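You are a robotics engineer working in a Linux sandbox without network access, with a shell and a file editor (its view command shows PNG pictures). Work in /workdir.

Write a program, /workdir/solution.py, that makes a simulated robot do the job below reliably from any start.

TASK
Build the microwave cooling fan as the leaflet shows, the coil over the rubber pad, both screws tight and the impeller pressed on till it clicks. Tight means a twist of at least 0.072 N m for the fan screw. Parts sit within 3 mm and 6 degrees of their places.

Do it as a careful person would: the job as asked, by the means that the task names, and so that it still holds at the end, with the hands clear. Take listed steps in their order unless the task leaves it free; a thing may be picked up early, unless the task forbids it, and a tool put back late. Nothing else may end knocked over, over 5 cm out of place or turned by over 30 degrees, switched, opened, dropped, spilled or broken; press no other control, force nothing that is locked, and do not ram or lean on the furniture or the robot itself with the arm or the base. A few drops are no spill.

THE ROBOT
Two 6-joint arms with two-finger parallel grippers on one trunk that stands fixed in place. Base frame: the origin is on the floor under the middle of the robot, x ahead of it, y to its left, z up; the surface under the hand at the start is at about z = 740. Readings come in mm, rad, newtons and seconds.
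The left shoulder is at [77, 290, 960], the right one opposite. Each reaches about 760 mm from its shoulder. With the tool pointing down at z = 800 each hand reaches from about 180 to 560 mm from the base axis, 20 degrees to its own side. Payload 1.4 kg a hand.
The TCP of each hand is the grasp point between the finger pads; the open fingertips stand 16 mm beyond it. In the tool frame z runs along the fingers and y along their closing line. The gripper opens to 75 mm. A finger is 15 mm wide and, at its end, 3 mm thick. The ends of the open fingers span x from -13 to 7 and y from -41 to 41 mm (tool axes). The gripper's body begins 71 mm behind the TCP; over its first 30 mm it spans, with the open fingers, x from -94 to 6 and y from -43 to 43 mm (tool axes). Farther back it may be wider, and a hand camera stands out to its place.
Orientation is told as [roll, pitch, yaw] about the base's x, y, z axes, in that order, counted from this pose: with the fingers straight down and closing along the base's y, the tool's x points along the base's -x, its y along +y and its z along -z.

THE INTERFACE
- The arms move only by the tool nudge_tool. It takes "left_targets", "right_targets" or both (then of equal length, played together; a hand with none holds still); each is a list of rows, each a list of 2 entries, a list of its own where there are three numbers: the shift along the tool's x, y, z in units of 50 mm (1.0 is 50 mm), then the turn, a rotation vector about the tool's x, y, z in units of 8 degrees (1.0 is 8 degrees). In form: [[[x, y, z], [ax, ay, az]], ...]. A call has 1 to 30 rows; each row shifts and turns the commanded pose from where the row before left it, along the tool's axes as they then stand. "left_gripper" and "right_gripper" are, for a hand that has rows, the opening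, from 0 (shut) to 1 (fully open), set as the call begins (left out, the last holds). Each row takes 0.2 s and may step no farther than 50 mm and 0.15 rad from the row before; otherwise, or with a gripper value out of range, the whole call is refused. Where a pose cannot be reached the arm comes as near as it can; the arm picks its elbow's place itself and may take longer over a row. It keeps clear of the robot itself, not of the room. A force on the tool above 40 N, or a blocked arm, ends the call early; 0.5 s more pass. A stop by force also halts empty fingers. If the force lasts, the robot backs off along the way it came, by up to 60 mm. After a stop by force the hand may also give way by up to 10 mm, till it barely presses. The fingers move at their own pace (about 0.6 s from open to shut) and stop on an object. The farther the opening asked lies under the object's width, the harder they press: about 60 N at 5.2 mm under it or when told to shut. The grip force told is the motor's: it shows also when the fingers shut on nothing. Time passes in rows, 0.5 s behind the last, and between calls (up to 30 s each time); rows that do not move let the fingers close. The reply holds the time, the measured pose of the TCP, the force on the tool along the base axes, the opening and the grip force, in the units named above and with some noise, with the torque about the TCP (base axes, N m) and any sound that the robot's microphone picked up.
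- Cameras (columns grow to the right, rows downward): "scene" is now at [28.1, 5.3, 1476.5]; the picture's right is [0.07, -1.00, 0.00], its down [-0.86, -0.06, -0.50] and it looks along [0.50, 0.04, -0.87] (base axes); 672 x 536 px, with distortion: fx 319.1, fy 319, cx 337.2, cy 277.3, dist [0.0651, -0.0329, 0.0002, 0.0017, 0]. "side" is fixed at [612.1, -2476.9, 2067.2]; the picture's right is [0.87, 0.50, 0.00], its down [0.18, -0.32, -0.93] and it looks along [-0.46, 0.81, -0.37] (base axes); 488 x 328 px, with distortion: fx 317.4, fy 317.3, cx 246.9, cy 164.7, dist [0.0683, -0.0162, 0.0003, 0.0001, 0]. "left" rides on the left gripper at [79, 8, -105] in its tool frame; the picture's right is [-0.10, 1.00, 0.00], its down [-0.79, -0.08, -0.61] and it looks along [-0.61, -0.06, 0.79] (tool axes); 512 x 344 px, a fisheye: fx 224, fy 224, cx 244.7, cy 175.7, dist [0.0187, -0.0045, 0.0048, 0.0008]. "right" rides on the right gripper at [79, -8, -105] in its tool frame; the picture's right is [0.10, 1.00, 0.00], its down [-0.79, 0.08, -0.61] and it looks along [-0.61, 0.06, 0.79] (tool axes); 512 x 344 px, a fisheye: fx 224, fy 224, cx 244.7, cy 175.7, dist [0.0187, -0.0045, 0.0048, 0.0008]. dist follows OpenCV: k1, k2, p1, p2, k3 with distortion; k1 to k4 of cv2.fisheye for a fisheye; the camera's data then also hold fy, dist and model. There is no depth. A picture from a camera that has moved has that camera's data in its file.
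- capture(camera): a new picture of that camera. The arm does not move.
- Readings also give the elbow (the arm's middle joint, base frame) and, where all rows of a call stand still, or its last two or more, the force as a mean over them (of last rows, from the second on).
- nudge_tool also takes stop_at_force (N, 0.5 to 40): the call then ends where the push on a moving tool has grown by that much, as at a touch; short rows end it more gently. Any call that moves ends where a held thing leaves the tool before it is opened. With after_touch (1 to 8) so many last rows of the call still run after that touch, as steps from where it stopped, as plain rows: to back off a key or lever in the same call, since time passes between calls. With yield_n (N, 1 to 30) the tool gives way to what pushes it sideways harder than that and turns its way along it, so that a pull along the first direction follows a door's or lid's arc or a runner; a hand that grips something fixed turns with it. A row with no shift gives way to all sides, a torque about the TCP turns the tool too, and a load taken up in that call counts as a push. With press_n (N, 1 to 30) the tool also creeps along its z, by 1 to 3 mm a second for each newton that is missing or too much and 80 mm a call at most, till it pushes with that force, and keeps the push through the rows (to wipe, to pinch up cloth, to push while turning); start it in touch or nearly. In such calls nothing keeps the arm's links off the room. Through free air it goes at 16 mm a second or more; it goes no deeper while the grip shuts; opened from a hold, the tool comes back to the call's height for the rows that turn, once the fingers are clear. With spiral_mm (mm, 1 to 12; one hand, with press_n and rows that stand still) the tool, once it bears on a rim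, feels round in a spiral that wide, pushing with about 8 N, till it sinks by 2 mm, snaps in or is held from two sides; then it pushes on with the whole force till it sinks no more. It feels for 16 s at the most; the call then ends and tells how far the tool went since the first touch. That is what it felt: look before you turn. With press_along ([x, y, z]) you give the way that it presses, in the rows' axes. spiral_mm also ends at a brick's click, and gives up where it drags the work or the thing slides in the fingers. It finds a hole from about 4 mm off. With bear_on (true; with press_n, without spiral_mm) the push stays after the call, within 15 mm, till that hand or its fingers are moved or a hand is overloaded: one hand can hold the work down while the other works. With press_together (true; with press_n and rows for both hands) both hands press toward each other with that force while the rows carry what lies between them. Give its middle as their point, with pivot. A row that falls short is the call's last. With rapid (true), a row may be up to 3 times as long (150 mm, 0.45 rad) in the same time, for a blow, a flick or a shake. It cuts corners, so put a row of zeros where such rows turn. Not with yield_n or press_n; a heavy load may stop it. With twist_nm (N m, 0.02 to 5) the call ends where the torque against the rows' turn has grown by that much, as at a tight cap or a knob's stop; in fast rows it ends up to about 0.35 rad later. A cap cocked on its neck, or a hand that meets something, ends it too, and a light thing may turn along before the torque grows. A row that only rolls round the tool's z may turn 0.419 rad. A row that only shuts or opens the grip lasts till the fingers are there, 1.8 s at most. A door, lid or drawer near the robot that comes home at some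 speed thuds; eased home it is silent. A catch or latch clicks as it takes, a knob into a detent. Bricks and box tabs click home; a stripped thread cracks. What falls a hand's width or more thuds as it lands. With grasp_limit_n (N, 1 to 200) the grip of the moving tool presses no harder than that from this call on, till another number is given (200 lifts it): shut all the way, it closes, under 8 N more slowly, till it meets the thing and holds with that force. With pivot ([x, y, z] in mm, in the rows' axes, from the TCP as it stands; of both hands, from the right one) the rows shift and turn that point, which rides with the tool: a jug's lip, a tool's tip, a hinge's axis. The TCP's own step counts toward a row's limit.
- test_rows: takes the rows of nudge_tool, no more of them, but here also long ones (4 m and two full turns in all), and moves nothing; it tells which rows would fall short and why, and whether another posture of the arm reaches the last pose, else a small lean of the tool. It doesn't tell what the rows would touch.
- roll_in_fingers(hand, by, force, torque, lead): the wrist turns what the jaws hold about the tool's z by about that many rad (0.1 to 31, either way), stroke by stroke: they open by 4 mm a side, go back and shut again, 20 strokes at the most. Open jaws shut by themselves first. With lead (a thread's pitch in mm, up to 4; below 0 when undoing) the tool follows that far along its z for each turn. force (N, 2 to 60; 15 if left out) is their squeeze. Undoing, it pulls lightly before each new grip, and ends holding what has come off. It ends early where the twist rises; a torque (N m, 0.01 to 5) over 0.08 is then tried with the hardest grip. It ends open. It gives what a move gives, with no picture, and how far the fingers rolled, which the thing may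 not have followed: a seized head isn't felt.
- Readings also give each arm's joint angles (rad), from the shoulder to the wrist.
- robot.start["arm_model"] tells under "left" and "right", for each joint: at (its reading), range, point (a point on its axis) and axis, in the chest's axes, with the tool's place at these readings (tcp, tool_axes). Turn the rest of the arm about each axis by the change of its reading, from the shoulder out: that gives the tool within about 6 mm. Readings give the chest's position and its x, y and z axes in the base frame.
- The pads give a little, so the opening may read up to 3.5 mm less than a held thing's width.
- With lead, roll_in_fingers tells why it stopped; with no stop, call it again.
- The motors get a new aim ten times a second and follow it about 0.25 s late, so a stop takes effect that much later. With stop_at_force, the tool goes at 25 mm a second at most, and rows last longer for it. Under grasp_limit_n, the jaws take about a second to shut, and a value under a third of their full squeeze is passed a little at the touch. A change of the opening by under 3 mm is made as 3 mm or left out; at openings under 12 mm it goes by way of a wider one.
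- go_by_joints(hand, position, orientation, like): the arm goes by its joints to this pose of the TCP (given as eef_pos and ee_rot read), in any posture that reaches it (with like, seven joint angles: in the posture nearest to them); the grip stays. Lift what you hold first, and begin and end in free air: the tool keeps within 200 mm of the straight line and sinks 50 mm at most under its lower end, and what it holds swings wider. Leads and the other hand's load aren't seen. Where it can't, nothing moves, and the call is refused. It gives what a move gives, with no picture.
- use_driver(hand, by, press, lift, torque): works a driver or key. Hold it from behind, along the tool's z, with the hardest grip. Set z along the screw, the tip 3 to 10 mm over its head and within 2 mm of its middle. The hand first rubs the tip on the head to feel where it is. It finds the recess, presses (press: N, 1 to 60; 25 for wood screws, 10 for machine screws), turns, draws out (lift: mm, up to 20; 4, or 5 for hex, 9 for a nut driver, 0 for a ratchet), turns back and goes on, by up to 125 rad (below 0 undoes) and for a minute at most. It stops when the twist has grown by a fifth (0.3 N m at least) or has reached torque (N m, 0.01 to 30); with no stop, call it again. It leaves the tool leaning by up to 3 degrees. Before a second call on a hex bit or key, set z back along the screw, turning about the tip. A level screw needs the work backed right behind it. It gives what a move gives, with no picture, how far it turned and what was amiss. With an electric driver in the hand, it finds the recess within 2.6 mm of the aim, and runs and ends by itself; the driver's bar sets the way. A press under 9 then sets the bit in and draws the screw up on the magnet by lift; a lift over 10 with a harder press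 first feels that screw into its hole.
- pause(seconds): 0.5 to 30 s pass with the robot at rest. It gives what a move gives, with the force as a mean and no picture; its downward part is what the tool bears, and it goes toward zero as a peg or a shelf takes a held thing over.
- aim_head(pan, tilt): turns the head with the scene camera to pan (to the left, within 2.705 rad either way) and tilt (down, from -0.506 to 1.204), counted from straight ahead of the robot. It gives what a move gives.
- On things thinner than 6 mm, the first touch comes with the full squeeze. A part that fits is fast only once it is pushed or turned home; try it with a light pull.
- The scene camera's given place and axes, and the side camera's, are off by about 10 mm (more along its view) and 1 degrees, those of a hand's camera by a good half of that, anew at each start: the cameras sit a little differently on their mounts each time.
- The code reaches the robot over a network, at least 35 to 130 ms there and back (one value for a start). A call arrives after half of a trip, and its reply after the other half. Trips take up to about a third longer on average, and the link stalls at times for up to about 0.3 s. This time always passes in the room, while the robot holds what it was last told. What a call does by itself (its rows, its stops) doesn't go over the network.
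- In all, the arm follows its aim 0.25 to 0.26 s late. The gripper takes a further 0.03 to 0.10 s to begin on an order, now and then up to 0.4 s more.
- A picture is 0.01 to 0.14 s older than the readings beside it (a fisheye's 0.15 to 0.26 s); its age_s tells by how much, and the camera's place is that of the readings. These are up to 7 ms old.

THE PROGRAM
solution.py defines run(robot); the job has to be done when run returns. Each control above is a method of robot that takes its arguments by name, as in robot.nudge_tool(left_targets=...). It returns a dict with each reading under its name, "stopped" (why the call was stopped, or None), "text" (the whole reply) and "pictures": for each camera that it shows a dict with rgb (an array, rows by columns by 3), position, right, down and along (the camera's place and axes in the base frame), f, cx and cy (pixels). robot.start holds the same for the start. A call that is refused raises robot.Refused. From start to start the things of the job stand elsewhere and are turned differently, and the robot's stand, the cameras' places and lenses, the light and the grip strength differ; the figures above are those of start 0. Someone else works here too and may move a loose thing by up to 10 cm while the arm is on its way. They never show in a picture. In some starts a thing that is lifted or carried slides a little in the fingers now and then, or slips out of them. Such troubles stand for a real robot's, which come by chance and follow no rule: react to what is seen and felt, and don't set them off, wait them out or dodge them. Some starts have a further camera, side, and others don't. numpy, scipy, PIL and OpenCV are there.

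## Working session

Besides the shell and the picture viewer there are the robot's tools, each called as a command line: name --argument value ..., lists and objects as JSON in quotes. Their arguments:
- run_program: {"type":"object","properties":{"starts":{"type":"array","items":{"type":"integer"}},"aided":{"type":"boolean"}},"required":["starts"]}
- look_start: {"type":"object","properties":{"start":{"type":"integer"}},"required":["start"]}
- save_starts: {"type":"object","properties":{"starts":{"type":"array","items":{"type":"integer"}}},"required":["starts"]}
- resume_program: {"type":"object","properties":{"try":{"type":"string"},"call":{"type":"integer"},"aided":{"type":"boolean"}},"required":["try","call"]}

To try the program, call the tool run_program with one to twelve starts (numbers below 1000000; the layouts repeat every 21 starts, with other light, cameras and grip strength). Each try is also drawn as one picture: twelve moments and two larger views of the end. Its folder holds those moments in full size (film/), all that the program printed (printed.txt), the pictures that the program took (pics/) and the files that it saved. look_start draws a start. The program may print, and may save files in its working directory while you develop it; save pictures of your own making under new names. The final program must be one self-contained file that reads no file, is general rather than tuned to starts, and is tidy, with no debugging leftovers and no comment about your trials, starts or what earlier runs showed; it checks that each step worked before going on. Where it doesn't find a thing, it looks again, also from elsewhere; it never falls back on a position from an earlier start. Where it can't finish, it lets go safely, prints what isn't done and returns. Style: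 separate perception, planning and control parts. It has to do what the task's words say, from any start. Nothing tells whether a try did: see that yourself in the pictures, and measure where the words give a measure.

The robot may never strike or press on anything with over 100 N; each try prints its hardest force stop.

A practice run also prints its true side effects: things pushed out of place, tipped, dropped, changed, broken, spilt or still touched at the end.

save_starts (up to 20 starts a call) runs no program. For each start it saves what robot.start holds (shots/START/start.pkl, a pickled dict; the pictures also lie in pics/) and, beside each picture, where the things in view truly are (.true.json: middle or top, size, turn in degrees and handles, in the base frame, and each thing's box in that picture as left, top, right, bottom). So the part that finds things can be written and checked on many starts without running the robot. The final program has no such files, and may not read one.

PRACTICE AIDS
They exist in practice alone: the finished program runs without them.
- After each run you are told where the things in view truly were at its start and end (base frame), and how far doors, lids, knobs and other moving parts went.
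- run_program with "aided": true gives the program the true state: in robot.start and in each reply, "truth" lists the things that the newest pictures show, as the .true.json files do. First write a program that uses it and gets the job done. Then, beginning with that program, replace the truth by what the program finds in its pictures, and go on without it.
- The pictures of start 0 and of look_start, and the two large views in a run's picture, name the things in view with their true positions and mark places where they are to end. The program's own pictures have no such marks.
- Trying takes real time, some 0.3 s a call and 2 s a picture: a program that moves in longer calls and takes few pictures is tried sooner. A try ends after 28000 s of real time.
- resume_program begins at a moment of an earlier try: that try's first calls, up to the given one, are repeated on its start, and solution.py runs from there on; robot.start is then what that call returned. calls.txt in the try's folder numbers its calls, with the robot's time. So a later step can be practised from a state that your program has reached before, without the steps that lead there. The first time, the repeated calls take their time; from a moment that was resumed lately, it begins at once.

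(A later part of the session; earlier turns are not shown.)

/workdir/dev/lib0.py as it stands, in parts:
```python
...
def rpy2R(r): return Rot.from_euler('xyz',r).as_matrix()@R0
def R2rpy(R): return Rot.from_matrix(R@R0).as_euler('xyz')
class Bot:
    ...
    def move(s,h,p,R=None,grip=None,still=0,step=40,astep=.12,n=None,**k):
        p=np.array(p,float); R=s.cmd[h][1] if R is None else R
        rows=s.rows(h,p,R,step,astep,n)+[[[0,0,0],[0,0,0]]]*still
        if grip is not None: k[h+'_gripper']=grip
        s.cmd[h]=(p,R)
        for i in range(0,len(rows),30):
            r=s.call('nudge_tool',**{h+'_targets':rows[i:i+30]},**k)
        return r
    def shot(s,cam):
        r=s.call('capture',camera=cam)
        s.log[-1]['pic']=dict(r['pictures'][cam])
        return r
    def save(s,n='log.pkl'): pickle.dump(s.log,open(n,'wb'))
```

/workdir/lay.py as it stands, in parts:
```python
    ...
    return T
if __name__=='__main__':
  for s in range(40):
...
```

run_program --starts '[0]' --aided true

```text
start 0: the program ran to its end; ended at 17 s after 17 calls; force stops 0; side effects: none; picture: runs/004_start0/film.png
truly, at the start (base frame, mm): fan base middle [529.0, -91.0, 776.0], turned 88.0 degrees; rubber grommet middle [321.0, -45.0, 745.0], turned 178.0 degrees; brass spacer middle [433.0, -152.0, 745.0], turned -34.0 degrees; brass spacer middle [373.0, 146.0, 745.0], turned -84.0 degrees; rubber grommet middle [701.0, 143.0, 745.0], turned 179.0 degrees; brass spacer middle [384.0, -315.0, 745.0], turned 168.0 degrees; brass spacer middle [383.0, 16.0, 745.0], turned 168.0 degrees; flat bearing bridge middle [427.0, -80.0, 744.0], turned 115.0 degrees; fan rotor middle [355.0, -276.0, 781.0], turned -178.0 degrees; fan stator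 middle [508.0, 253.0, 754.0], turned 85.0 degrees; blue bearing bridge middle [346.0, -117.0, 746.0], turned 45.0 degrees; thrust collar middle [601.0, -213.0, 745.0], turned 164.0 degrees; fan impeller middle [564.0, -348.0, 753.0], turned -85.0 degrees; stator rest middle [496.0, 160.0, 745.0], turned -90.0 degrees; fan screw block middle [442.0, -350.0, 748.0], turned -90.0 degrees; rotor block middle [552.0, 40.0, 749.0], turned -90.0 degrees
truly, at the end (base frame, mm): fan base middle [529.0, -91.0, 776.0], turned 88.0 degrees; rubber grommet middle [321.0, -45.0, 745.0], turned 178.0 degrees; brass spacer middle [433.0, -152.0, 745.0], turned -34.0 degrees; brass spacer middle [373.0, 146.0, 745.0], turned -84.0 degrees; rubber grommet middle [701.0, 143.0, 745.0], turned 179.0 degrees; brass spacer middle [384.0, -315.0, 745.0], turned 168.0 degrees; brass spacer middle [383.0, 16.0, 745.0], turned 168.0 degrees; flat bearing bridge middle [427.0, -80.0, 744.0], turned 115.0 degrees; fan rotor middle [355.0, -276.0, 781.0], turned -178.0 degrees; fan stator middle [508.0, 253.0, 754.0], turned 85.0 degrees; blue bearing bridge middle [346.0, -117.0, 746.0], turned 45.0 degrees; thrust collar middle [601.0, -213.0, 745.0], turned 164.0 degrees; fan impeller middle [564.0, -348.0, 753.0], turned -85.0 degrees; fan screw middle [538.0, -202.0, 744.0], turned -9.0 degrees; fan screw middle [659.0, -58.0, 744.0], turned -129.0 degrees; green screwdriver middle [525.0, -462.0, 755.0], turned -18.0 degrees
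ean force: [-0.42, -0.46, -1.95]
left_moment: [0.09, -0.03, 0.03]
left_gripper_width: 75.1
left_gripper_force: 0.0
left_joint angles: [-0.166, 0.059, 0.0, 1.719, 1.354, 1.595, -0.162]
left_elbow: [95.0, 305.9, 1223.9]
right_eef_pos: [484.2, -287.0, 886.4]
right_ee_rot: [-0.009, -0.356, -0.016]
right_ft_force: [5.7, -0.4, -0.1]
right_mean force: [5.18, -0.21, 0.23]
right_moment: [-0.02, 0.09, -0.02]
right_gripper_width: 75.1
right_gripper_force: 0.1
right_joint angles: [0.037, 0.469, 0.0, 1.616, 0.702, 1.597, 0.049]
right_elbow: [199.1, -295.0, 1195.2]
right joints allow a turn about the tool's z of: [2.094, -2.094]
chest position: [-0.0, 0.1, 960.1]
chest axes: [[1.0, 0.0, 0.0], [0.0, 1.0, 0.0], [0.0, 0.0, 1.0]]
head pan, tilt: [0.072, 1.047]
t: 14.7
left_eef_pos: [301.3, 351.8, 991.6]
left_ee_rot: [0.026, -0.005, 0.003]
left_ft_force: [-0.7, -0.3, -1.3]
left_mean force: [-0.39, -0.32, -1.5]
left_moment: [0.03, -0.06, 0.03]
left_gripper_width: 75.1
left_gripper_force: 0.1
left_joint angles: [-0.166, 0.059, 0.0, 1.717, 1.356, 1.595, -0.162]
left_elbow: [95.0, 305.9, 1223.9]
right_eef_pos: [550.1, -415.8, 1017.7]
right_ee_rot: [-0.023, -0.459, -0.012]
right_ft_force: [-0.6, 0.6, 1.9]
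right_mean force: [-4.05, 1.28, -1.32]
right_moment: [-0.08, -0.08, -0.07]
right_gripper_width: 75.1
right_gripper_force: 0.0
right_joint angles: [-0.239, 0.803, 0.0, 0.56, 1.326, 1.494, -0.204]
right_elbow: [263.9, -350.0, 1143.9]
right joints allow a turn about the tool's z of: [2.269, -1.745]
chest position: [-0.0, 0.1, 960.1]
chest axes: [[1.0, 0.0, 0.0], [0.0, 1.0, 0.0], [0.0, 0.0, 1.0]]
head pan, tilt: [0.072, 1.047]
t: 16.4
left_eef_pos: [301.4, 351.8, 991.7]
left_ee_rot: [0.026, -0.005, 0.003]
left_ft_force: [-0.5, -0.8, -2.0]
left_mean force: [-0.04, -0.41, -1.49]
left_moment: [0.04, -0.07, 0.05]
left_gripper_width: 75.1
left_gripper_force: 0.0
left_joint angles: [-0.166, 0.059, 0.0, 1.717, 1.356, 1.595, -0.162]
left_elbow: [95.0, 305.9, 1223.9]
right_eef_pos: [478.4, -409.4, 877.2]
right_ee_rot: [0.011, -0.33, -0.019]
right_ft_force: [2.3, -0.8, -0.6]
right_mean force: [3.73, -0.68, -0.81]
right_moment: [0.0, 0.11, -0.09]
right_gripper_width: 75.1
right_gripper_force: 0.1
right_joint angles: [-0.267, 0.536, 0.0, 1.548, 0.738, 1.482, -0.236]
right_elbow: [209.1, -340.8, 1187.0]
right joints allow a turn about the tool's z of: [2.269, -1.745]
chest position: [-0.0, 0.1, 960.1]
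chest axes: [[1.0, 0.0, 0.0], [0.0, 1.0, 0.0], [0.0, 0.0, 1.0]]
head pan, tilt: [0.072, 1.047]
```

```bash
cd /workdir; ls -R runs/004_start0; cat runs/004_start0/calls.txt | cut -c1-200; grep -v '^\(left\|right\)_\(joint\|elbow\|moment\|gripper\)' runs/004_start0/printed.txt | cut -c1-700 | head -120
```

```text
runs/004_start0:
calls.txt
film
film.png
log.pkl
pics
printed.txt
solution.py

runs/004_start0/film:
00_0s.png
01_0s.png
02_7s.png
03_7s.png
04_7s.png
05_7s.png
06_13s.png
07_13s.png
08_13s.png
09_13s.png
10_17s.png
11_17s.png

runs/004_start0/pics:
000_left.json
000_left.png
000_right.json
000_right.png
000_scene.json
000_scene.png
000_side.json
000_side.png
003_right.json
003_right.png
008_right.json
008_right.png
010_right.json
010_right.png
012_right.json
012_right.png
015_right.json
015_right.png
017_right.json
017_right.png
019_right.json
019_right.png
1 1.2 s nudge_tool
2 2.6 s nudge_tool
3 2.6 s capture
4 2.7 s test_rows
5 4.5 s nudge_tool
6 7.1 s nudge_tool
7 7.2 s capture
8 8.9 s nudge_tool
9 9.0 s capture
10 11.0 s nudge_tool
11 11.1 s capture
12 12.7 s nudge_tool
13 12.7 s capture
14 14.7 s nudge_tool
15 14.8 s capture
16 16.4 s nudge_tool
17 16.5 s capture
['Refused', '__class__', '__delattr__', '__dict__', '__dir__', '__doc__', '__eq__', '__firstlineno__', '__format__', '__ge__', '__getattr__', '__getattribute__', '__getstate__', '__gt__', '__hash__', '__init__', '__init_subclass__', '__le__', '__lt__', '__module__', '__ne__', '__new__', '__reduce__', '__reduce_ex__', '__repr__', '__setattr__', '__sizeof__', '__static_attributes__', '__str__', '__subclasshook__', '__weakref__', '_answer', '_n', 'start']
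[{'name': 'fan base', 'centre': [529.0, -91.0, 776.0], 'size': [140.0, 115.0, 72.0], 'yaw': 88.0, 'tilt': 0, 'foot_top_z': [740.0, 812.0]}, {'name': 'rubber grommet', 'centre': [321.0, -45.0, 745.0], 'size': [18.0, 18.0, 10.0], 'yaw': 178.0, 'tilt': 0, 'foot_top_z': [740.0, 750.0]}, {'name': 'brass spacer', 'centre': [433.0, -152.0, 745.0], 'size': [14.0, 14.0, 10.0], 'yaw': -34.0, 'tilt': 0, 'foot_top_z': [740.0, 750.0]}, {'name': 'brass spacer', 'centre': [373.0, 146.0, 745.0], 'size': [14.0, 14.0, 10.0], 'yaw': -84.0, 'tilt': 0, 'foot_top_z': [740.0, 750.0]}, {'name': 'rubber grommet', 'centre': [701.0, 143.0, 745.0], 'size': [18.0, 18.0, 10.0], 'yaw': 179.0, 'tilt': 0, 'foot_top_z': [740
1.011612892150879 <class 'dict'> dict_keys(['stopped', 'text', 't', 'left_eef_pos', 'left_ee_rot', 'left_ft_force', 'left_moment', 'left_gripper_width', 'left_gripper_force', 'left_joint angles', 'left_elbow', 'right_eef_pos', 'right_ee_rot', 'right_ft_force', 'right_moment', 'right_gripper_width', 'right_gripper_force', 'right_joint angles', 'right_elbow', "right joints allow a turn about the tool's z of", 'chest position', 'chest axes', 'head pan, tilt', 'truth', 'pictures']) <class 'dict'> []
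t: 1.2
left_eef_pos: [312.4, 131.9, 964.8]
left_ee_rot: [0.014, -0.019, -0.007]
left_ft_force: [0.4, 0.2, -0.7]
right_eef_pos: [301.9, -405.1, 995.9]
right_ee_rot: [0.009, -0.004, 0.014]
right_ft_force: [-2.1, 1.0, -2.1]
right joints allow a turn about the tool's z of: [2.443, -1.745]
chest position: [-0.0, 0.1, 960.1]
chest axes: [[1.0, 0.0, 0.0], [0.0, 1.0, 0.0], [0.0, 0.0, 1.0]]
head pan, tilt: [0.072, 1.047]
1.1087276935577393
t: 2.6
left_eef_pos: [312.4, 131.8, 964.8]
left_ee_rot: [0.014, -0.019, -0.007]
left_ft_force: [-0.4, -0.3, 0.3]
left_mean force: [-0.03, 0.13, -0.09]
right_eef_pos: [299.4, -402.9, 996.4]
right_ee_rot: [0.012, 0.007, -0.003]
right_ft_force: [-3.1, 0.8, -2.6]
right_mean force: [-2.43, 0.35, -2.3]
right joints allow a turn about the tool's z of: [2.443, -1.745]
chest position: [-0.0, 0.1, 960.1]
chest axes: [[1.0, 0.0, 0.0], [0.0, 1.0, 0.0], [0.0, 0.0, 1.0]]
head pan, tilt: [0.072, 1.047]
1.356551170349121 dict_keys(['stopped', 'text', 'taken', 'truth', 'pictures'])
taken
{'stopped': None, 'text': 'right hand would fall short: row 1 (row 1: joint 4 at its end (1 is at the shoulder); short by 342.0 mm and 0.0 rad; no clear posture reaches the last pose from here)', 'right hand would fall short': 'row 1 (row 1: joint 4 at its end (1 is at the shoulder); short by 342.0 mm and 0.0 rad; no clear posture reaches the last pose from here)', 'truth': [{'name': 'fan base', 'centre': [529.0, -91.0, 776.0], 'size': [140.0, 115.0, 72.0], 'yaw': 88.0, 'tilt': 0, 'foot_top_z': [740.0, 812.0]}, {'name': 'rubber grommet', 'centre': [321.0, -45.0, 745.0], 'size': [18.0, 18.0, 10.0], 'yaw': 178.0, 'tilt': 0, 'foot_top_z': [740.0, 750.0]}, {'name': 'brass spacer', 'centre': [433
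t: 7.1
left_eef_pos: [300.9, 351.8, 990.9]
left_ee_rot: [0.026, -0.002, 0.004]
left_ft_force: [-0.6, 0.0, -1.9]
right_eef_pos: [545.7, -151.8, 1003.7]
right_ee_rot: [0.024, -0.415, 0.009]
right_ft_force: [-3.5, -1.5, -2.5]
right hand out of reach, approached as far as the arm can: row 10 (row 10: joint 4 at its end (1 is at the shoulder); short by 23.0 mm and 0.035 rad)
right joints allow a turn about the tool's z of: [1.745, 0.0]
chest position: [-0.0, 0.1, 960.1]
chest axes: [[1.0, 0.0, 0.0], [0.0, 1.0, 0.0], [0.0, 0.0, 1.0]]
head pan, tilt: [0.072, 1.047]
t: 8.9
left_eef_pos: [301.0, 351.8, 991.1]
left_ee_rot: [0.026, -0.004, 0.004]
left_ft_force: [0.2, -0.4, -2.9]
left_mean force: [-0.21, -0.25, -2.15]
right_eef_pos: [479.1, -158.1, 893.9]
right_ee_rot: [0.005, -0.372, 0.005]
right_ft_force: [-4.6, -2.7, -1.4]
right_mean force: [1.67, -0.04, -0.41]
right joints allow a turn about the tool's z of: [1.745, -2.443]
chest position: [-0.0, 0.1, 960.1]
chest axes: [[1.0, 0.0, 0.0], [0.0, 1.0, 0.0], [0.0, 0.0, 1.0]]
head pan, tilt: [0.072, 1.047]
t: 11.0
left_eef_pos: [301.1, 351.8, 991.3]
left_ee_rot: [0.026, -0.004, 0.004]
left_ft_force: [-0.3, -0.2, -1.9]
left_mean force: [-0.68, -0.35, -1.97]
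right_eef_pos: [545.8, -286.7, 1006.4]
right_ee_rot: [-0.005, -0.424, -0.021]
right_ft_force: [-7.9, -0.5, -2.7]
right_mean force: [-7.07, -0.31, -3.39]
right joints allow a turn about the tool's z of: [2.094, -2.094]
chest position: [-0.0, 0.1, 960.1]
chest axes: [[1.0, 0.0, 0.0], [0.0, 1.0, 0.0], [0.0, 0.0, 1.0]]
head pan, tilt: [0.072, 1.047]
t: 12.7
left_eef_pos: [301.2, 351.8, 991.4]
left_ee_rot: [0.026, -0.004, 0.004]
left_ft_force: [0.2, -0.7, -1.7]
left_mean force: [-0.42, -0.46, -1.95]
right_eef_pos: [484.2, -287.0, 886.4]
right_ee_rot: [-0.009, -0.356, -0.016]
right_ft_force: [5.7, -0.4, -0.1]
right_mean force: [5.18, -0.21, 0.23]
right joints allow a turn about the tool's z of: [2.094, -2.094]
chest position: [-0.0, 0.1, 960.1]
chest axes: [[1.0, 0.0, 0.0], [0.0, 1.0, 0.0], [0.0, 0.0, 1.0]]
head pan, tilt: [0.072, 1.047]
t: 14.7
left_eef_pos: [301.3, 351.8, 991.6]
left_ee_rot: [0.026, -0.005, 0.003]
left_ft_force: [-0.7, -0.3, -1.3]
left_mean force: [-0.39, -0.32, -1.5]
right_eef_pos: [550.1, -415.8, 1017.7]
right_ee_rot: [-0.023, -0.459, -0.012]
right_ft_force: [-0.6, 0.6, 1.9]
right_mean force: [-4.05, 1.28, -1.32]
right joints allow a turn about the tool's z of: [2.269, -1.745]
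chest position: [-0.0, 0.1, 960.1]
chest axes: [[1.0, 0.0, 0.0], [0.0, 1.0, 0.0], [0.0, 0.0, 1.0]]
head pan, tilt: [0.072, 1.047]
t: 16.4
left_eef_pos: [301.4, 351.8, 991.7]
left_ee_rot: [0.026, -0.005, 0.003]
left_ft_force: [-0.5, -0.8, -2.0]
left_mean force: [-0.04, -0.41, -1.49]
right_eef_pos: [478.4, -409.4, 877.2]
right_ee_rot: [0.011, -0.33, -0.019]
right_ft_force: [2.3, -0.8, -0.6]
right_mean force: [3.73, -0.68, -0.81]
right joints allow a turn about the tool's z of: [2.269, -1.745]
chest position: [-0.0, 0.1, 960.1]
chest axes: [[1.0, 0.0, 0.0], [0.0, 1.0, 0.0], [0.0, 0.0, 1.0]]
head pan, tilt: [0.072, 1.047]
```

View /workdir/runs/004_start0/film.png

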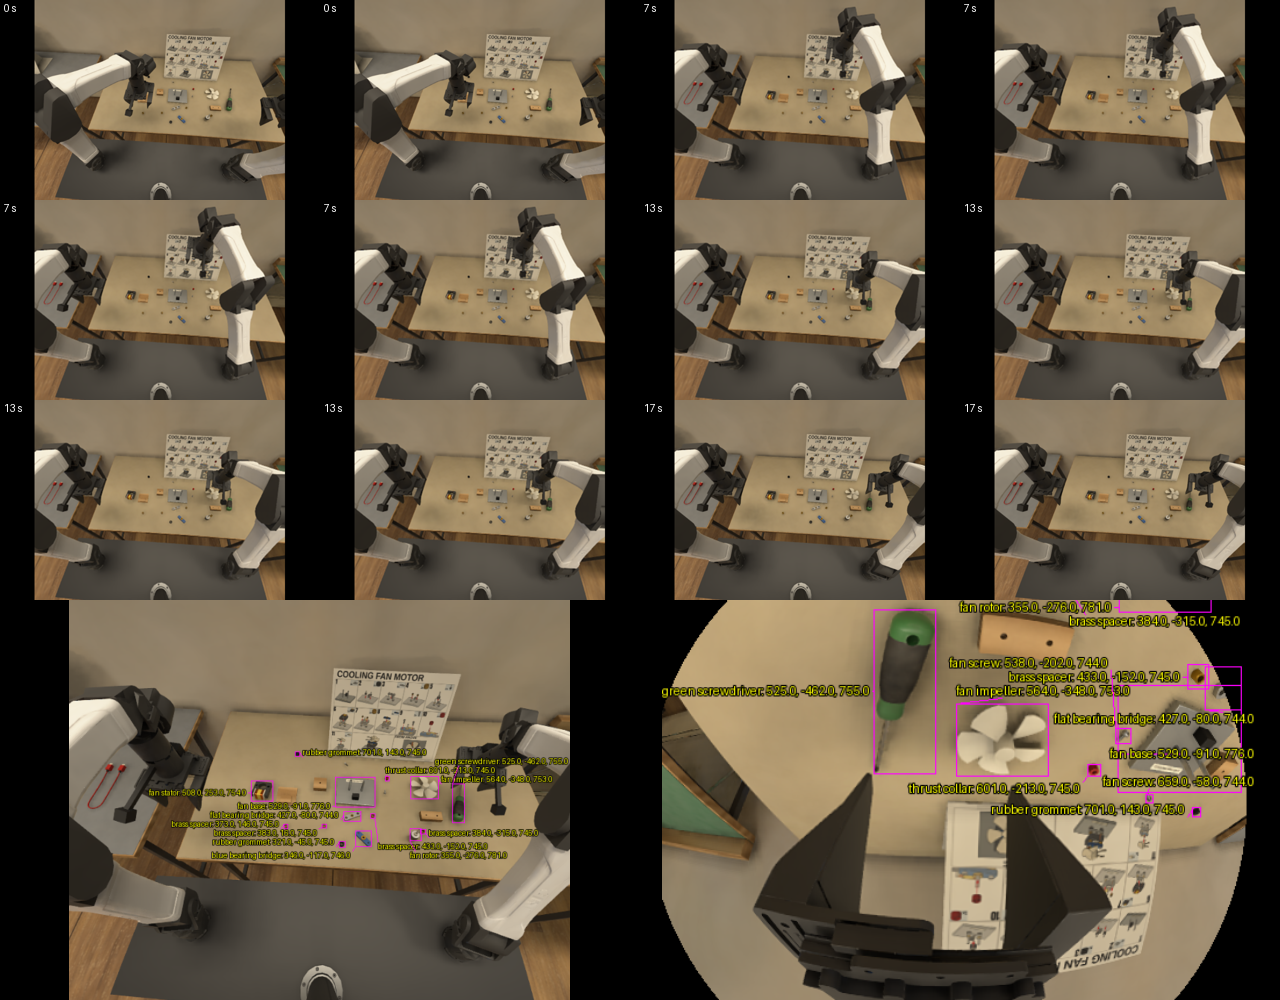

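```bash
cd /workdir; cat > dev/kin0.py <<'E'
def rodr(a,t):
    K=np.array([[0,-a[2],a[1]],[a[2],0,-a[0]],[-a[1],a[0],0]])
    return np.eye(3)+np.sin(t)*K+(1-np.cos(t))*K@K
J=[0,1,3,4,5,6]
class Kin:
    def __init__(s,start,h):
        m=start['arm_model'][h]; c=np.array(start['chest position']);
        s.q0=np.array(m['at'])[J]; s.rng=np.array(m['range'])[J]
        s.P=np.array(m['point'])[J]+c; A=np.array(m['axis'])[J]; s.A=A/np.linalg.norm(A,axis=1)[:,None]
        s.p0=np.array(m['tcp'])+c; s.R0=Rot.from_matrix(np.array(m['tool_axes']).T).as_matrix()
    def fk(s,q,jac=False):
        R=np.eye(3);t=np.zeros(3);ax=[];pt=[]
        for i in range(6):
            ax.append(R@s.A[i]);pt.append(R@s.P[i]+t)
            Ri=rodr(s.A[i],q[i]-s.q0[i]); t=t+R@(s.P[i]-Ri@s.P[i]); R=R@Ri
        p=R@s.p0+t; Rt=R@s.R0
        if not jac: return p,Rt
        ax=np.array(ax);pt=np.array(pt)
        return p,Rt,np.vstack([np.cross(ax,p-pt).T,ax.T]),pt
    def ik(s,p,R,q=None,margin=0.03):
        q=s.q0.copy() if q is None else q.copy()
        W=np.array([1,1,1,200,200,200.])
        for it in range(60):
            pp,RR,Jm,_=s.fk(q,True)
            e=np.r_[p-pp,Rot.from_matrix(R@RR.T).as_rotvec()]*W
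            if np.linalg.norm(e)<.05: break
            Jw=Jm*W[:,None]
            dq=np.linalg.solve(Jw.T@Jw+25*np.eye(6),Jw.T@e); dq*=min(1,.4/np.abs(dq).max())
            q=np.clip(q+dq,s.rng[:,0]+margin,s.rng[:,1]-margin)
        return q,np.linalg.norm(e)
E
cat > t.py <<'E'
exec(open('dev/lib0.py').read());exec(open('dev/kin0.py').read())
np.set_printoptions(precision=3,suppress=True,linewidth=150)
for s in(0,1,5):
  st=pickle.load(open(f'shots/{s}/start.pkl','rb'))
  for h in('left','right'):
    K=Kin(st,h); p,R,Jm,pt=K.fk(np.array([0,0,np.pi/2,np.pi/2,np.pi/2,0]),True); print(s,h,p,R2rpy(R),pt.ravel(),Jm[3:].T.ravel())
st=pickle.load(open(f'shots/0/start.pkl','rb'))
K=Kin(st,'right')
for e in pickle.load(open('runs/004_start0/log.pkl','rb')):
    r=e['reply']
    if 'right_joint angles' in r:
        p,R=K.fk(np.array(r['right_joint angles'])[J]); print(p-r['right_eef_pos'],R2rpy(R)-r['right_ee_rot'],e['wall'])
for pitch in(0,-.2,-.4,-.6,-.9,-1.2,-1.57,0.3,0.6):
    out=[]
    for z in(750,800,850,900,950,1000,1050):
        ok=[x for x in range(100,900,10) if K.ik(np.array([x,-300,z]),rpy2R([0,pitch,0]))[1]<1]
        out.append((z,min(ok)-60,max(ok)-60) if ok else None)
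    print(pitch,out)
E
python3 t.py
```

```text
0 left [ 281.033  300.079 1043.792] [ 0.  0. -0.] [  60.     300.1    919.2     80.032  300.087  960.1     80.035  300.059 1224.102  324.979  300.067 1284.032  364.487  300.091 1210.085  324.962
  300.081 1174.82 ] [ 0.  0. -1.  0.  1.  0.  0.  1.  0.  0.  1.  0.  1. -0. -0.  0. -0.  1.]
0 right [ 281.    -299.863 1043.809] [-0. -0.  0.] [  60.    -299.9    919.2     80.006 -299.843  960.1     79.972 -299.916 1224.147  324.961 -299.91  1284.162  364.445 -299.891 1210.14   325.04
 -299.875 1174.841] [ 0.  0.  1. -0.  1.  0. -0.  1.  0. -0.  1. -0. -1. -0. -0.  0. -0. -1.]
1 left [ 280.928  299.98  1043.627] [-0. -0. -0.] [  59.9    300.     919.      79.919  299.966  959.9     79.896  299.933 1223.859  324.906  299.912 1283.952  364.418  299.989 1209.88   324.945
  299.949 1174.62 ] [ 0.  0. -1.  0.  1.  0.  0.  1. -0.  0.  1.  0.  1. -0.  0. -0.  0.  1.]
1 right [ 280.822 -299.965 1043.565] [-0.  0. -0.] [  59.9   -300.     919.      79.908 -299.982  959.9     79.905 -299.935 1223.87   324.928 -300.003 1283.926  364.346 -300.016 1209.9    324.905
 -299.985 1174.621] [ 0.  0.  1.  0.  1.  0.  0.  1. -0.  0.  1.  0. -1.  0.  0. -0. -0. -1.]
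5 left [ 280.88   299.97  1043.709] [-0.  0.  0.] [  59.9    300.     919.1     79.872  299.974  960.      79.927  299.944 1223.96   324.892  299.978 1283.939  364.383  300.006 1210.03   324.923
  299.981 1174.714] [ 0.  0. -1.  0.  1.  0.  0.  1. -0.  0.  1.  0.  1. -0. -0.  0.  0.  1.]
5 right [ 280.912 -299.974 1043.711] [-0. -0. -0.] [  59.9   -300.     919.1     79.87  -299.955  960.      79.842 -299.999 1224.044  324.911 -299.946 1284.     364.433 -299.982 1209.975  324.909
 -299.982 1174.694] [ 0.  0.  1. -0.  1.  0. -0.  1. -0. -0.  1.  0. -1. -0. -0.  0. -0. -1.]
[-0.113 -0.102  0.116] [-0.001 -0.001 -0.   ] 1.0109624862670898
[-0.112  0.107  0.131] [-0.    -0.    -0.002] 1.1082038879394531
[ 0.211 -0.05   0.348] [-0.001 -0.002 -0.002] 1.7819125652313232
[0.29  0.319 0.078] [ 0.001 -0.001 -0.001] 2.3153555393218994
[-0.292  0.245 -0.404] [0.001 0.002 0.001] 1.6291980743408203
[0.377 0.691 0.409] [ 0.001 -0.001  0.   ] 1.8392550945281982
[0.016 0.642 0.363] [0.001 0.    0.001] 1.5225448608398438
[ 0.266  0.438 -0.067] [-0.     0.001  0.   ] 2.0418717861175537
[ 0.198 -0.302  0.081] [-0.002 -0.001  0.001] 1.6717653274536133
0 [(750, 70, 490), (800, 40, 480), (850, 40, 470), (900, 40, 450), (950, 40, 410), (1000, 110, 340), None]
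-0.2 [(750, 120, 540), (800, 70, 530), (850, 40, 520), (900, 40, 500), (950, 40, 480), (1000, 80, 440), (1050, 160, 360)]
-0.4 [(750, 170, 590), (800, 130, 580), (850, 40, 570), (900, 40, 550), (950, 40, 530), (1000, 70, 500), (1050, 110, 460)]
-0.6 [(750, 220, 630), (800, 190, 630), (850, 90, 620), (900, 70, 610), (950, 40, 590), (1000, 50, 560), (1050, 80, 530)]
-0.9 [(750, 270, 690), (800, 270, 690), (850, 240, 690), (900, 150, 680), (950, 120, 660), (1000, 70, 640), (1050, 80, 620)]
-1.2 [(750, 420, 730), (800, 360, 740), (850, 320, 740), (900, 300, 740), (950, 200, 730), (1000, 170, 710), (1050, 120, 690)]
-1.57 [(750, 590, 750), (800, 570, 760), (850, 540, 770), (900, 480, 770), (950, 350, 770), (1000, 300, 770), (1050, 220, 750)]
0.3 [(750, 40, 410), (800, 40, 400), (850, 40, 380), (900, 40, 340), (950, 50, 270), None, None]
0.6 [(750, 40, 330), (800, 40, 310), (850, 40, 280), (900, 40, 220), None, None, None]
```

```bash
cd /workdir; cat > dev/e1.py <<'E'
def run(robot):
    b=Bot(robot); K={h:Kin(robot.start,h) for h in('left','right')}
    def go(h,p,rpy,shot=True,**k):
        R=rpy2R(rpy); q,e=K[h].ik(np.array(p,float),R)
        if e>1: print('skip',p,rpy,e); return
        r=b.move(h,p,R,still=2,**k); print(h,p,rpy,np.round(np.array(r[h+'_eef_pos'])-p,1),np.round(np.array(r[h+'_ee_rot'])-rpy,3),r[h+'_mean force'],r['stopped'])
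        if shot: b.shot(h)
    go('left',[300,350,1000],[0,0,0],False)
    go('right',[450,-300,980],[0,-.6,0],False)
    for y in(-300,-200,-90):
        for x,z,pt in((660,950,-.9),(700,1020,-1.3),(640,860,-.7))[::(1 if y!=-200 else -1)]:
            go('right',[x,y,z],[0,pt,0.1 if y>-100 else 0])
    go('right',[500,-200,900],[0,-.4,0])
    go('right',[545,-100,850],[0,-.4,0.4])
    go('right',[470,-90,800],[0,-.3,0.4])
    go('right',[390,-120,790],[0,0,0.4])
    go('right',[400,-200,870],[0,0,0.],False)
    go('right',[410,-276,860],[0,0,0.])
    go('right',[600,-350,820],[0,-.35,0.])
    go('right',[560,-450,820],[0,-.35,0.])
    go('right',[560,-200,790],[0,-.35,0.])
    go('right',[560,-200,900],[0,-.35,0.],False)
    go('right',[350,-350,950],[0,0,0.],False)
    go('left',[540,250,820],[0,-.3,0])
    go('left',[540,160,800],[0,-.3,0])
    go('left',[520,220,810],[0,-.3,-1])
    go('left',[400,146,775],[0,0,0])
    go('left',[400,146,900],[0,0,0],grip=0)
    b.save()
E
cat dev/lib0.py dev/kin0.py dev/e1.py > solution.py
```

```text
(no output)
```

run_program --starts '[0]' --aided true

```text
start 0: the program ran to its end; ended at 55 s after 49 calls; force stops 0; side effects: none; picture: runs/005_start0/film.png
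truly, at the start (base frame, mm): fan base middle [529.0, -91.0, 776.0], turned 88.0 degrees; rubber grommet middle [321.0, -45.0, 745.0], turned 178.0 degrees; brass spacer middle [433.0, -152.0, 745.0], turned -34.0 degrees; brass spacer middle [373.0, 146.0, 745.0], turned -84.0 degrees; rubber grommet middle [701.0, 143.0, 745.0], turned 179.0 degrees; brass spacer middle [384.0, -315.0, 745.0], turned 168.0 degrees; brass spacer middle [383.0, 16.0, 745.0], turned 168.0 degrees; flat bearing bridge middle [427.0, -80.0, 744.0], turned 115.0 degrees; fan rotor middle [355.0, -276.0, 781.0], turned -178.0 degrees; fan stator middle [508.0, 253.0, 754.0], turned 85.0 degrees; blue bearing bridge middle [346.0, -117.0, 746.0], turned 45.0 degrees; thrust collar middle [601.0, -213.0, 745.0], turned 164.0 degrees; fan impeller middle [564.0, -348.0, 753.0], turned -85.0 degrees; stator rest middle [496.0, 160.0, 745.0], turned -90.0 degrees; fan screw block middle [442.0, -350.0, 748.0], turned -90.0 degrees; rotor block middle [552.0, 40.0, 749.0], turned -90.0 degrees
truly, at the end (base frame, mm): fan base middle [529.0, -91.0, 776.0], turned 88.0 degrees; rubber grommet middle [321.0, -45.0, 745.0], turned 178.0 degrees; brass spacer middle [433.0, -152.0, 745.0], turned -34.0 degrees; brass spacer middle [373.0, 146.0, 745.0], turned -84.0 degrees; rubber grommet middle [701.0, 143.0, 745.0], turned 179.0 degrees; brass spacer middle [384.0, -315.0, 745.0], turned 168.0 degrees; brass spacer middle [383.0, 16.0, 745.0], turned 168.0 degrees; flat bearing bridge middle [427.0, -80.0, 744.0], turned 115.0 degrees; fan rotor middle [355.0, -276.0, 781.0], turned -178.0 degrees; fan stator middle [508.0, 253.0, 754.0], turned 85.0 degrees; blue bearing bridge middle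 [346.0, -117.0, 746.0], turned 45.0 degrees; thrust collar middle [601.0, -213.0, 745.0], turned 164.0 degrees; fan impeller middle [564.0, -348.0, 753.0], turned -85.0 degrees; fan screw middle [538.0, -202.0, 744.0], turned -9.0 degrees; stator rest middle [496.0, 160.0, 745.0], turned -90.0 degrees; fan screw block middle [442.0, -350.0, 748.0], turned -90.0 degrees
. ] [-0.004  0.027  0.016] [-5.93, -0.31, -1.13] None
right [700, -300, 1020] [0, -1.3, 0] [  0.6  -1.3 -19.6] [-0.037  0.045  0.047] [7.27, -0.68, 0.7] None
right [640, -300, 860] [0, -0.7, 0] [-0.5 -1.3  5.7] [ 0.004 -0.024  0.009] [-7.29, -0.2, -0.84] None
right [640, -200, 860] [0, -0.7, 0] [0.3 3.5 8.1] [ 0.012 -0.024  0.021] [-7.97, -1.42, -0.58] None
right [700, -200, 1020] [0, -1.3, 0] [  0.5   3.5 -21. ] [ 0.035  0.047 -0.023] [7.69, 1.1, 0.55] None
right [660, -200, 950] [0, -0.9, 0] [-0.9 -2.5  9. ] [-0.024 -0.03   0.017] [-7.09, -1.81, -1.68] None
right [660, -90, 950] [0, -0.9, 0.1] [-1.3  4.3  7.7] [ 0.011 -0.025  0.015] [-8.54, -3.28, -2.14] None
right [700, -90, 1020] [0, -1.3, 0.1] [ -0.7   7.5 -23.8] [0.009 0.048 0.012] [8.51, 3.86, 0.77] None
right [640, -90, 860] [0, -0.7, 0.1] [ 0.6 -0.9  5. ] [-0.021 -0.023  0.022] [-8.34, -3.27, -1.21] None
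right [500, -200, 900] [0, -0.4, 0] [ 9.1  0.6 -8.1] [-0.012 -0.01   0.007] [5.6, 1.51, -0.08] None
right [545, -100, 850] [0, -0.4, 0.4] [ 0.  -4.   5.8] [-0.009 -0.021 -0.016] [-6.76, -2.71, -0.81] None
right [470, -90, 800] [0, -0.3, 0.4] [ -4.6  -2.8 -11.5] [0.002 0.04  0.016] [5.84, 2.41, -1.82] None
right [390, -120, 790] [0, 0, 0.4] [  4.8  -2.  -10.7] [-0.01  -0.004  0.007] [4.86, 2.01, -2.26] None
right [400, -200, 870] [0, 0, 0.0] [ -1.1  -1.5 -11.9] [-0.014  0.008  0.017] [1.93, 0.2, -1.3] None
right [410, -276, 860] [0, 0, 0.0] [-2.5 -1.7 -4. ] [-0.01   0.017 -0.017] [4.12, -0.43, 0.31] None
right [600, -350, 820] [0, -0.35, 0.0] [-7.5  0.6  6.2] [-0.01   0.013 -0.01 ] [-7.77, 1.1, -0.02] None
right [560, -450, 820] [0, -0.35, 0.0] [ -8.8   0.3 -18. ] [ 0.003  0.053 -0.023] [7.92, -2.51, -0.4] None
right [560, -200, 790] [0, -0.35, 0.0] [-10.5   3.4  -1.5] [0.005 0.031 0.023] [-4.87, -0.39, 0.2] None
right [560, -200, 900] [0, -0.35, 0.0] [ -0.4   5.3 -14.6] [0.009 0.017 0.021] [-0.7, -0.15, -1.86] None
right [350, -350, 950] [0, 0, 0.0] [ 7.9 -1.  -5.8] [-0.016 -0.011 -0.012] [4.48, -0.56, 0.81] None
left [540, 250, 820] [0, -0.3, 0] [-6.   1.8  4.1] [-0.009  0.019 -0.009] [-5.77, 1.07, -0.04] None
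left [540, 160, 800] [0, -0.3, 0] [-5.1 -0.8  5.4] [-0.014  0.007 -0.016] [-6.6, 2.0, 0.07] None
left [520, 220, 810] [0, -0.3, -1] [  4.2  -0.5 -11.3] [0.014 0.016 0.009] [5.79, -1.48, -1.67] None
left [400, 146, 775] [0, 0, 0] [ 3.9 -1.9 -6.9] [-0.019  0.002 -0.01 ] [4.93, -1.6, -1.71] None
left [400, 146, 900] [0, 0, 0] [ -2.6   1.3 -13.1] [-0.009  0.028 -0.005] [-0.3, 0.15, -1.84] None
```

```bash
cd /workdir; ls runs/005_start0/pics/*.png | tr '\n' ' '; cat > mont.py <<'E'
import sys,cv2,numpy as np
# usage: mont.py out scale cols rot files...
def mont(out,files,scale=1,cols=2,rot=False,crop=None):
    ims=[]
    for f in files:
        im=cv2.imread(f) if isinstance(f,str) else f
        if crop: im=im[crop[1]:crop[3],crop[0]:crop[2]]
        if rot: im=im[::-1,::-1]
        im=cv2.resize(im,None,fx=scale,fy=scale,interpolation=cv2.INTER_CUBIC)
        if isinstance(f,str): cv2.putText(im,f.split('/')[-1],(5,18),0,.6,(0,0,255),2)
        ims.append(im)
    h=max(i.shape[0] for i in ims);w=max(i.shape[1] for i in ims)
    ims=[cv2.copyMakeBorder(i,0,h-i.shape[0],0,w-i.shape[1],0) for i in ims]
    while len(ims)%cols: ims.append(ims[0]*0)
    cv2.imwrite(out,np.vstack([np.hstack(ims[i:i+cols]) for i in range(0,len(ims),cols)]))
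if __name__=='__main__': mont(sys.argv[1],sys.argv[5:],float(sys.argv[2]),int(sys.argv[3]),int(sys.argv[4]))
E
F=($(ls runs/005_start0/pics/*.png | grep -v 000_)); python3 mont.py v/a.png 1.3 3 1 ${F[@]:0:9}; python3 mont.py v/b.png 1.3 3 1 ${F[@]:9}
```

```text
runs/005_start0/pics/000_left.png runs/005_start0/pics/000_right.png runs/005_start0/pics/000_scene.png runs/005_start0/pics/000_side.png runs/005_start0/pics/005_right.png runs/005_start0/pics/007_right.png runs/005_start0/pics/009_right.png runs/005_start0/pics/012_right.png runs/005_start0/pics/014_right.png runs/005_start0/pics/016_right.png runs/005_start0/pics/019_right.png runs/005_start0/pics/021_right.png runs/005_start0/pics/023_right.png runs/005_start0/pics/026_right.png runs/005_start0/pics/028_right.png runs/005_start0/pics/030_right.png runs/005_start0/pics/033_right.png runs/005_start0/pics/036_right.png runs/005_start0/pics/039_right.png runs/005_start0/pics/041_right.png runs/005_start0/pics/043_right.png runs/005_start0/pics/048_left.png runs/005_start0/pics/051_left.png runs/005_start0/pics/053_left.png runs/005_start0/pics/056_left.png runs/005_start0/pics/058_left.png 
```

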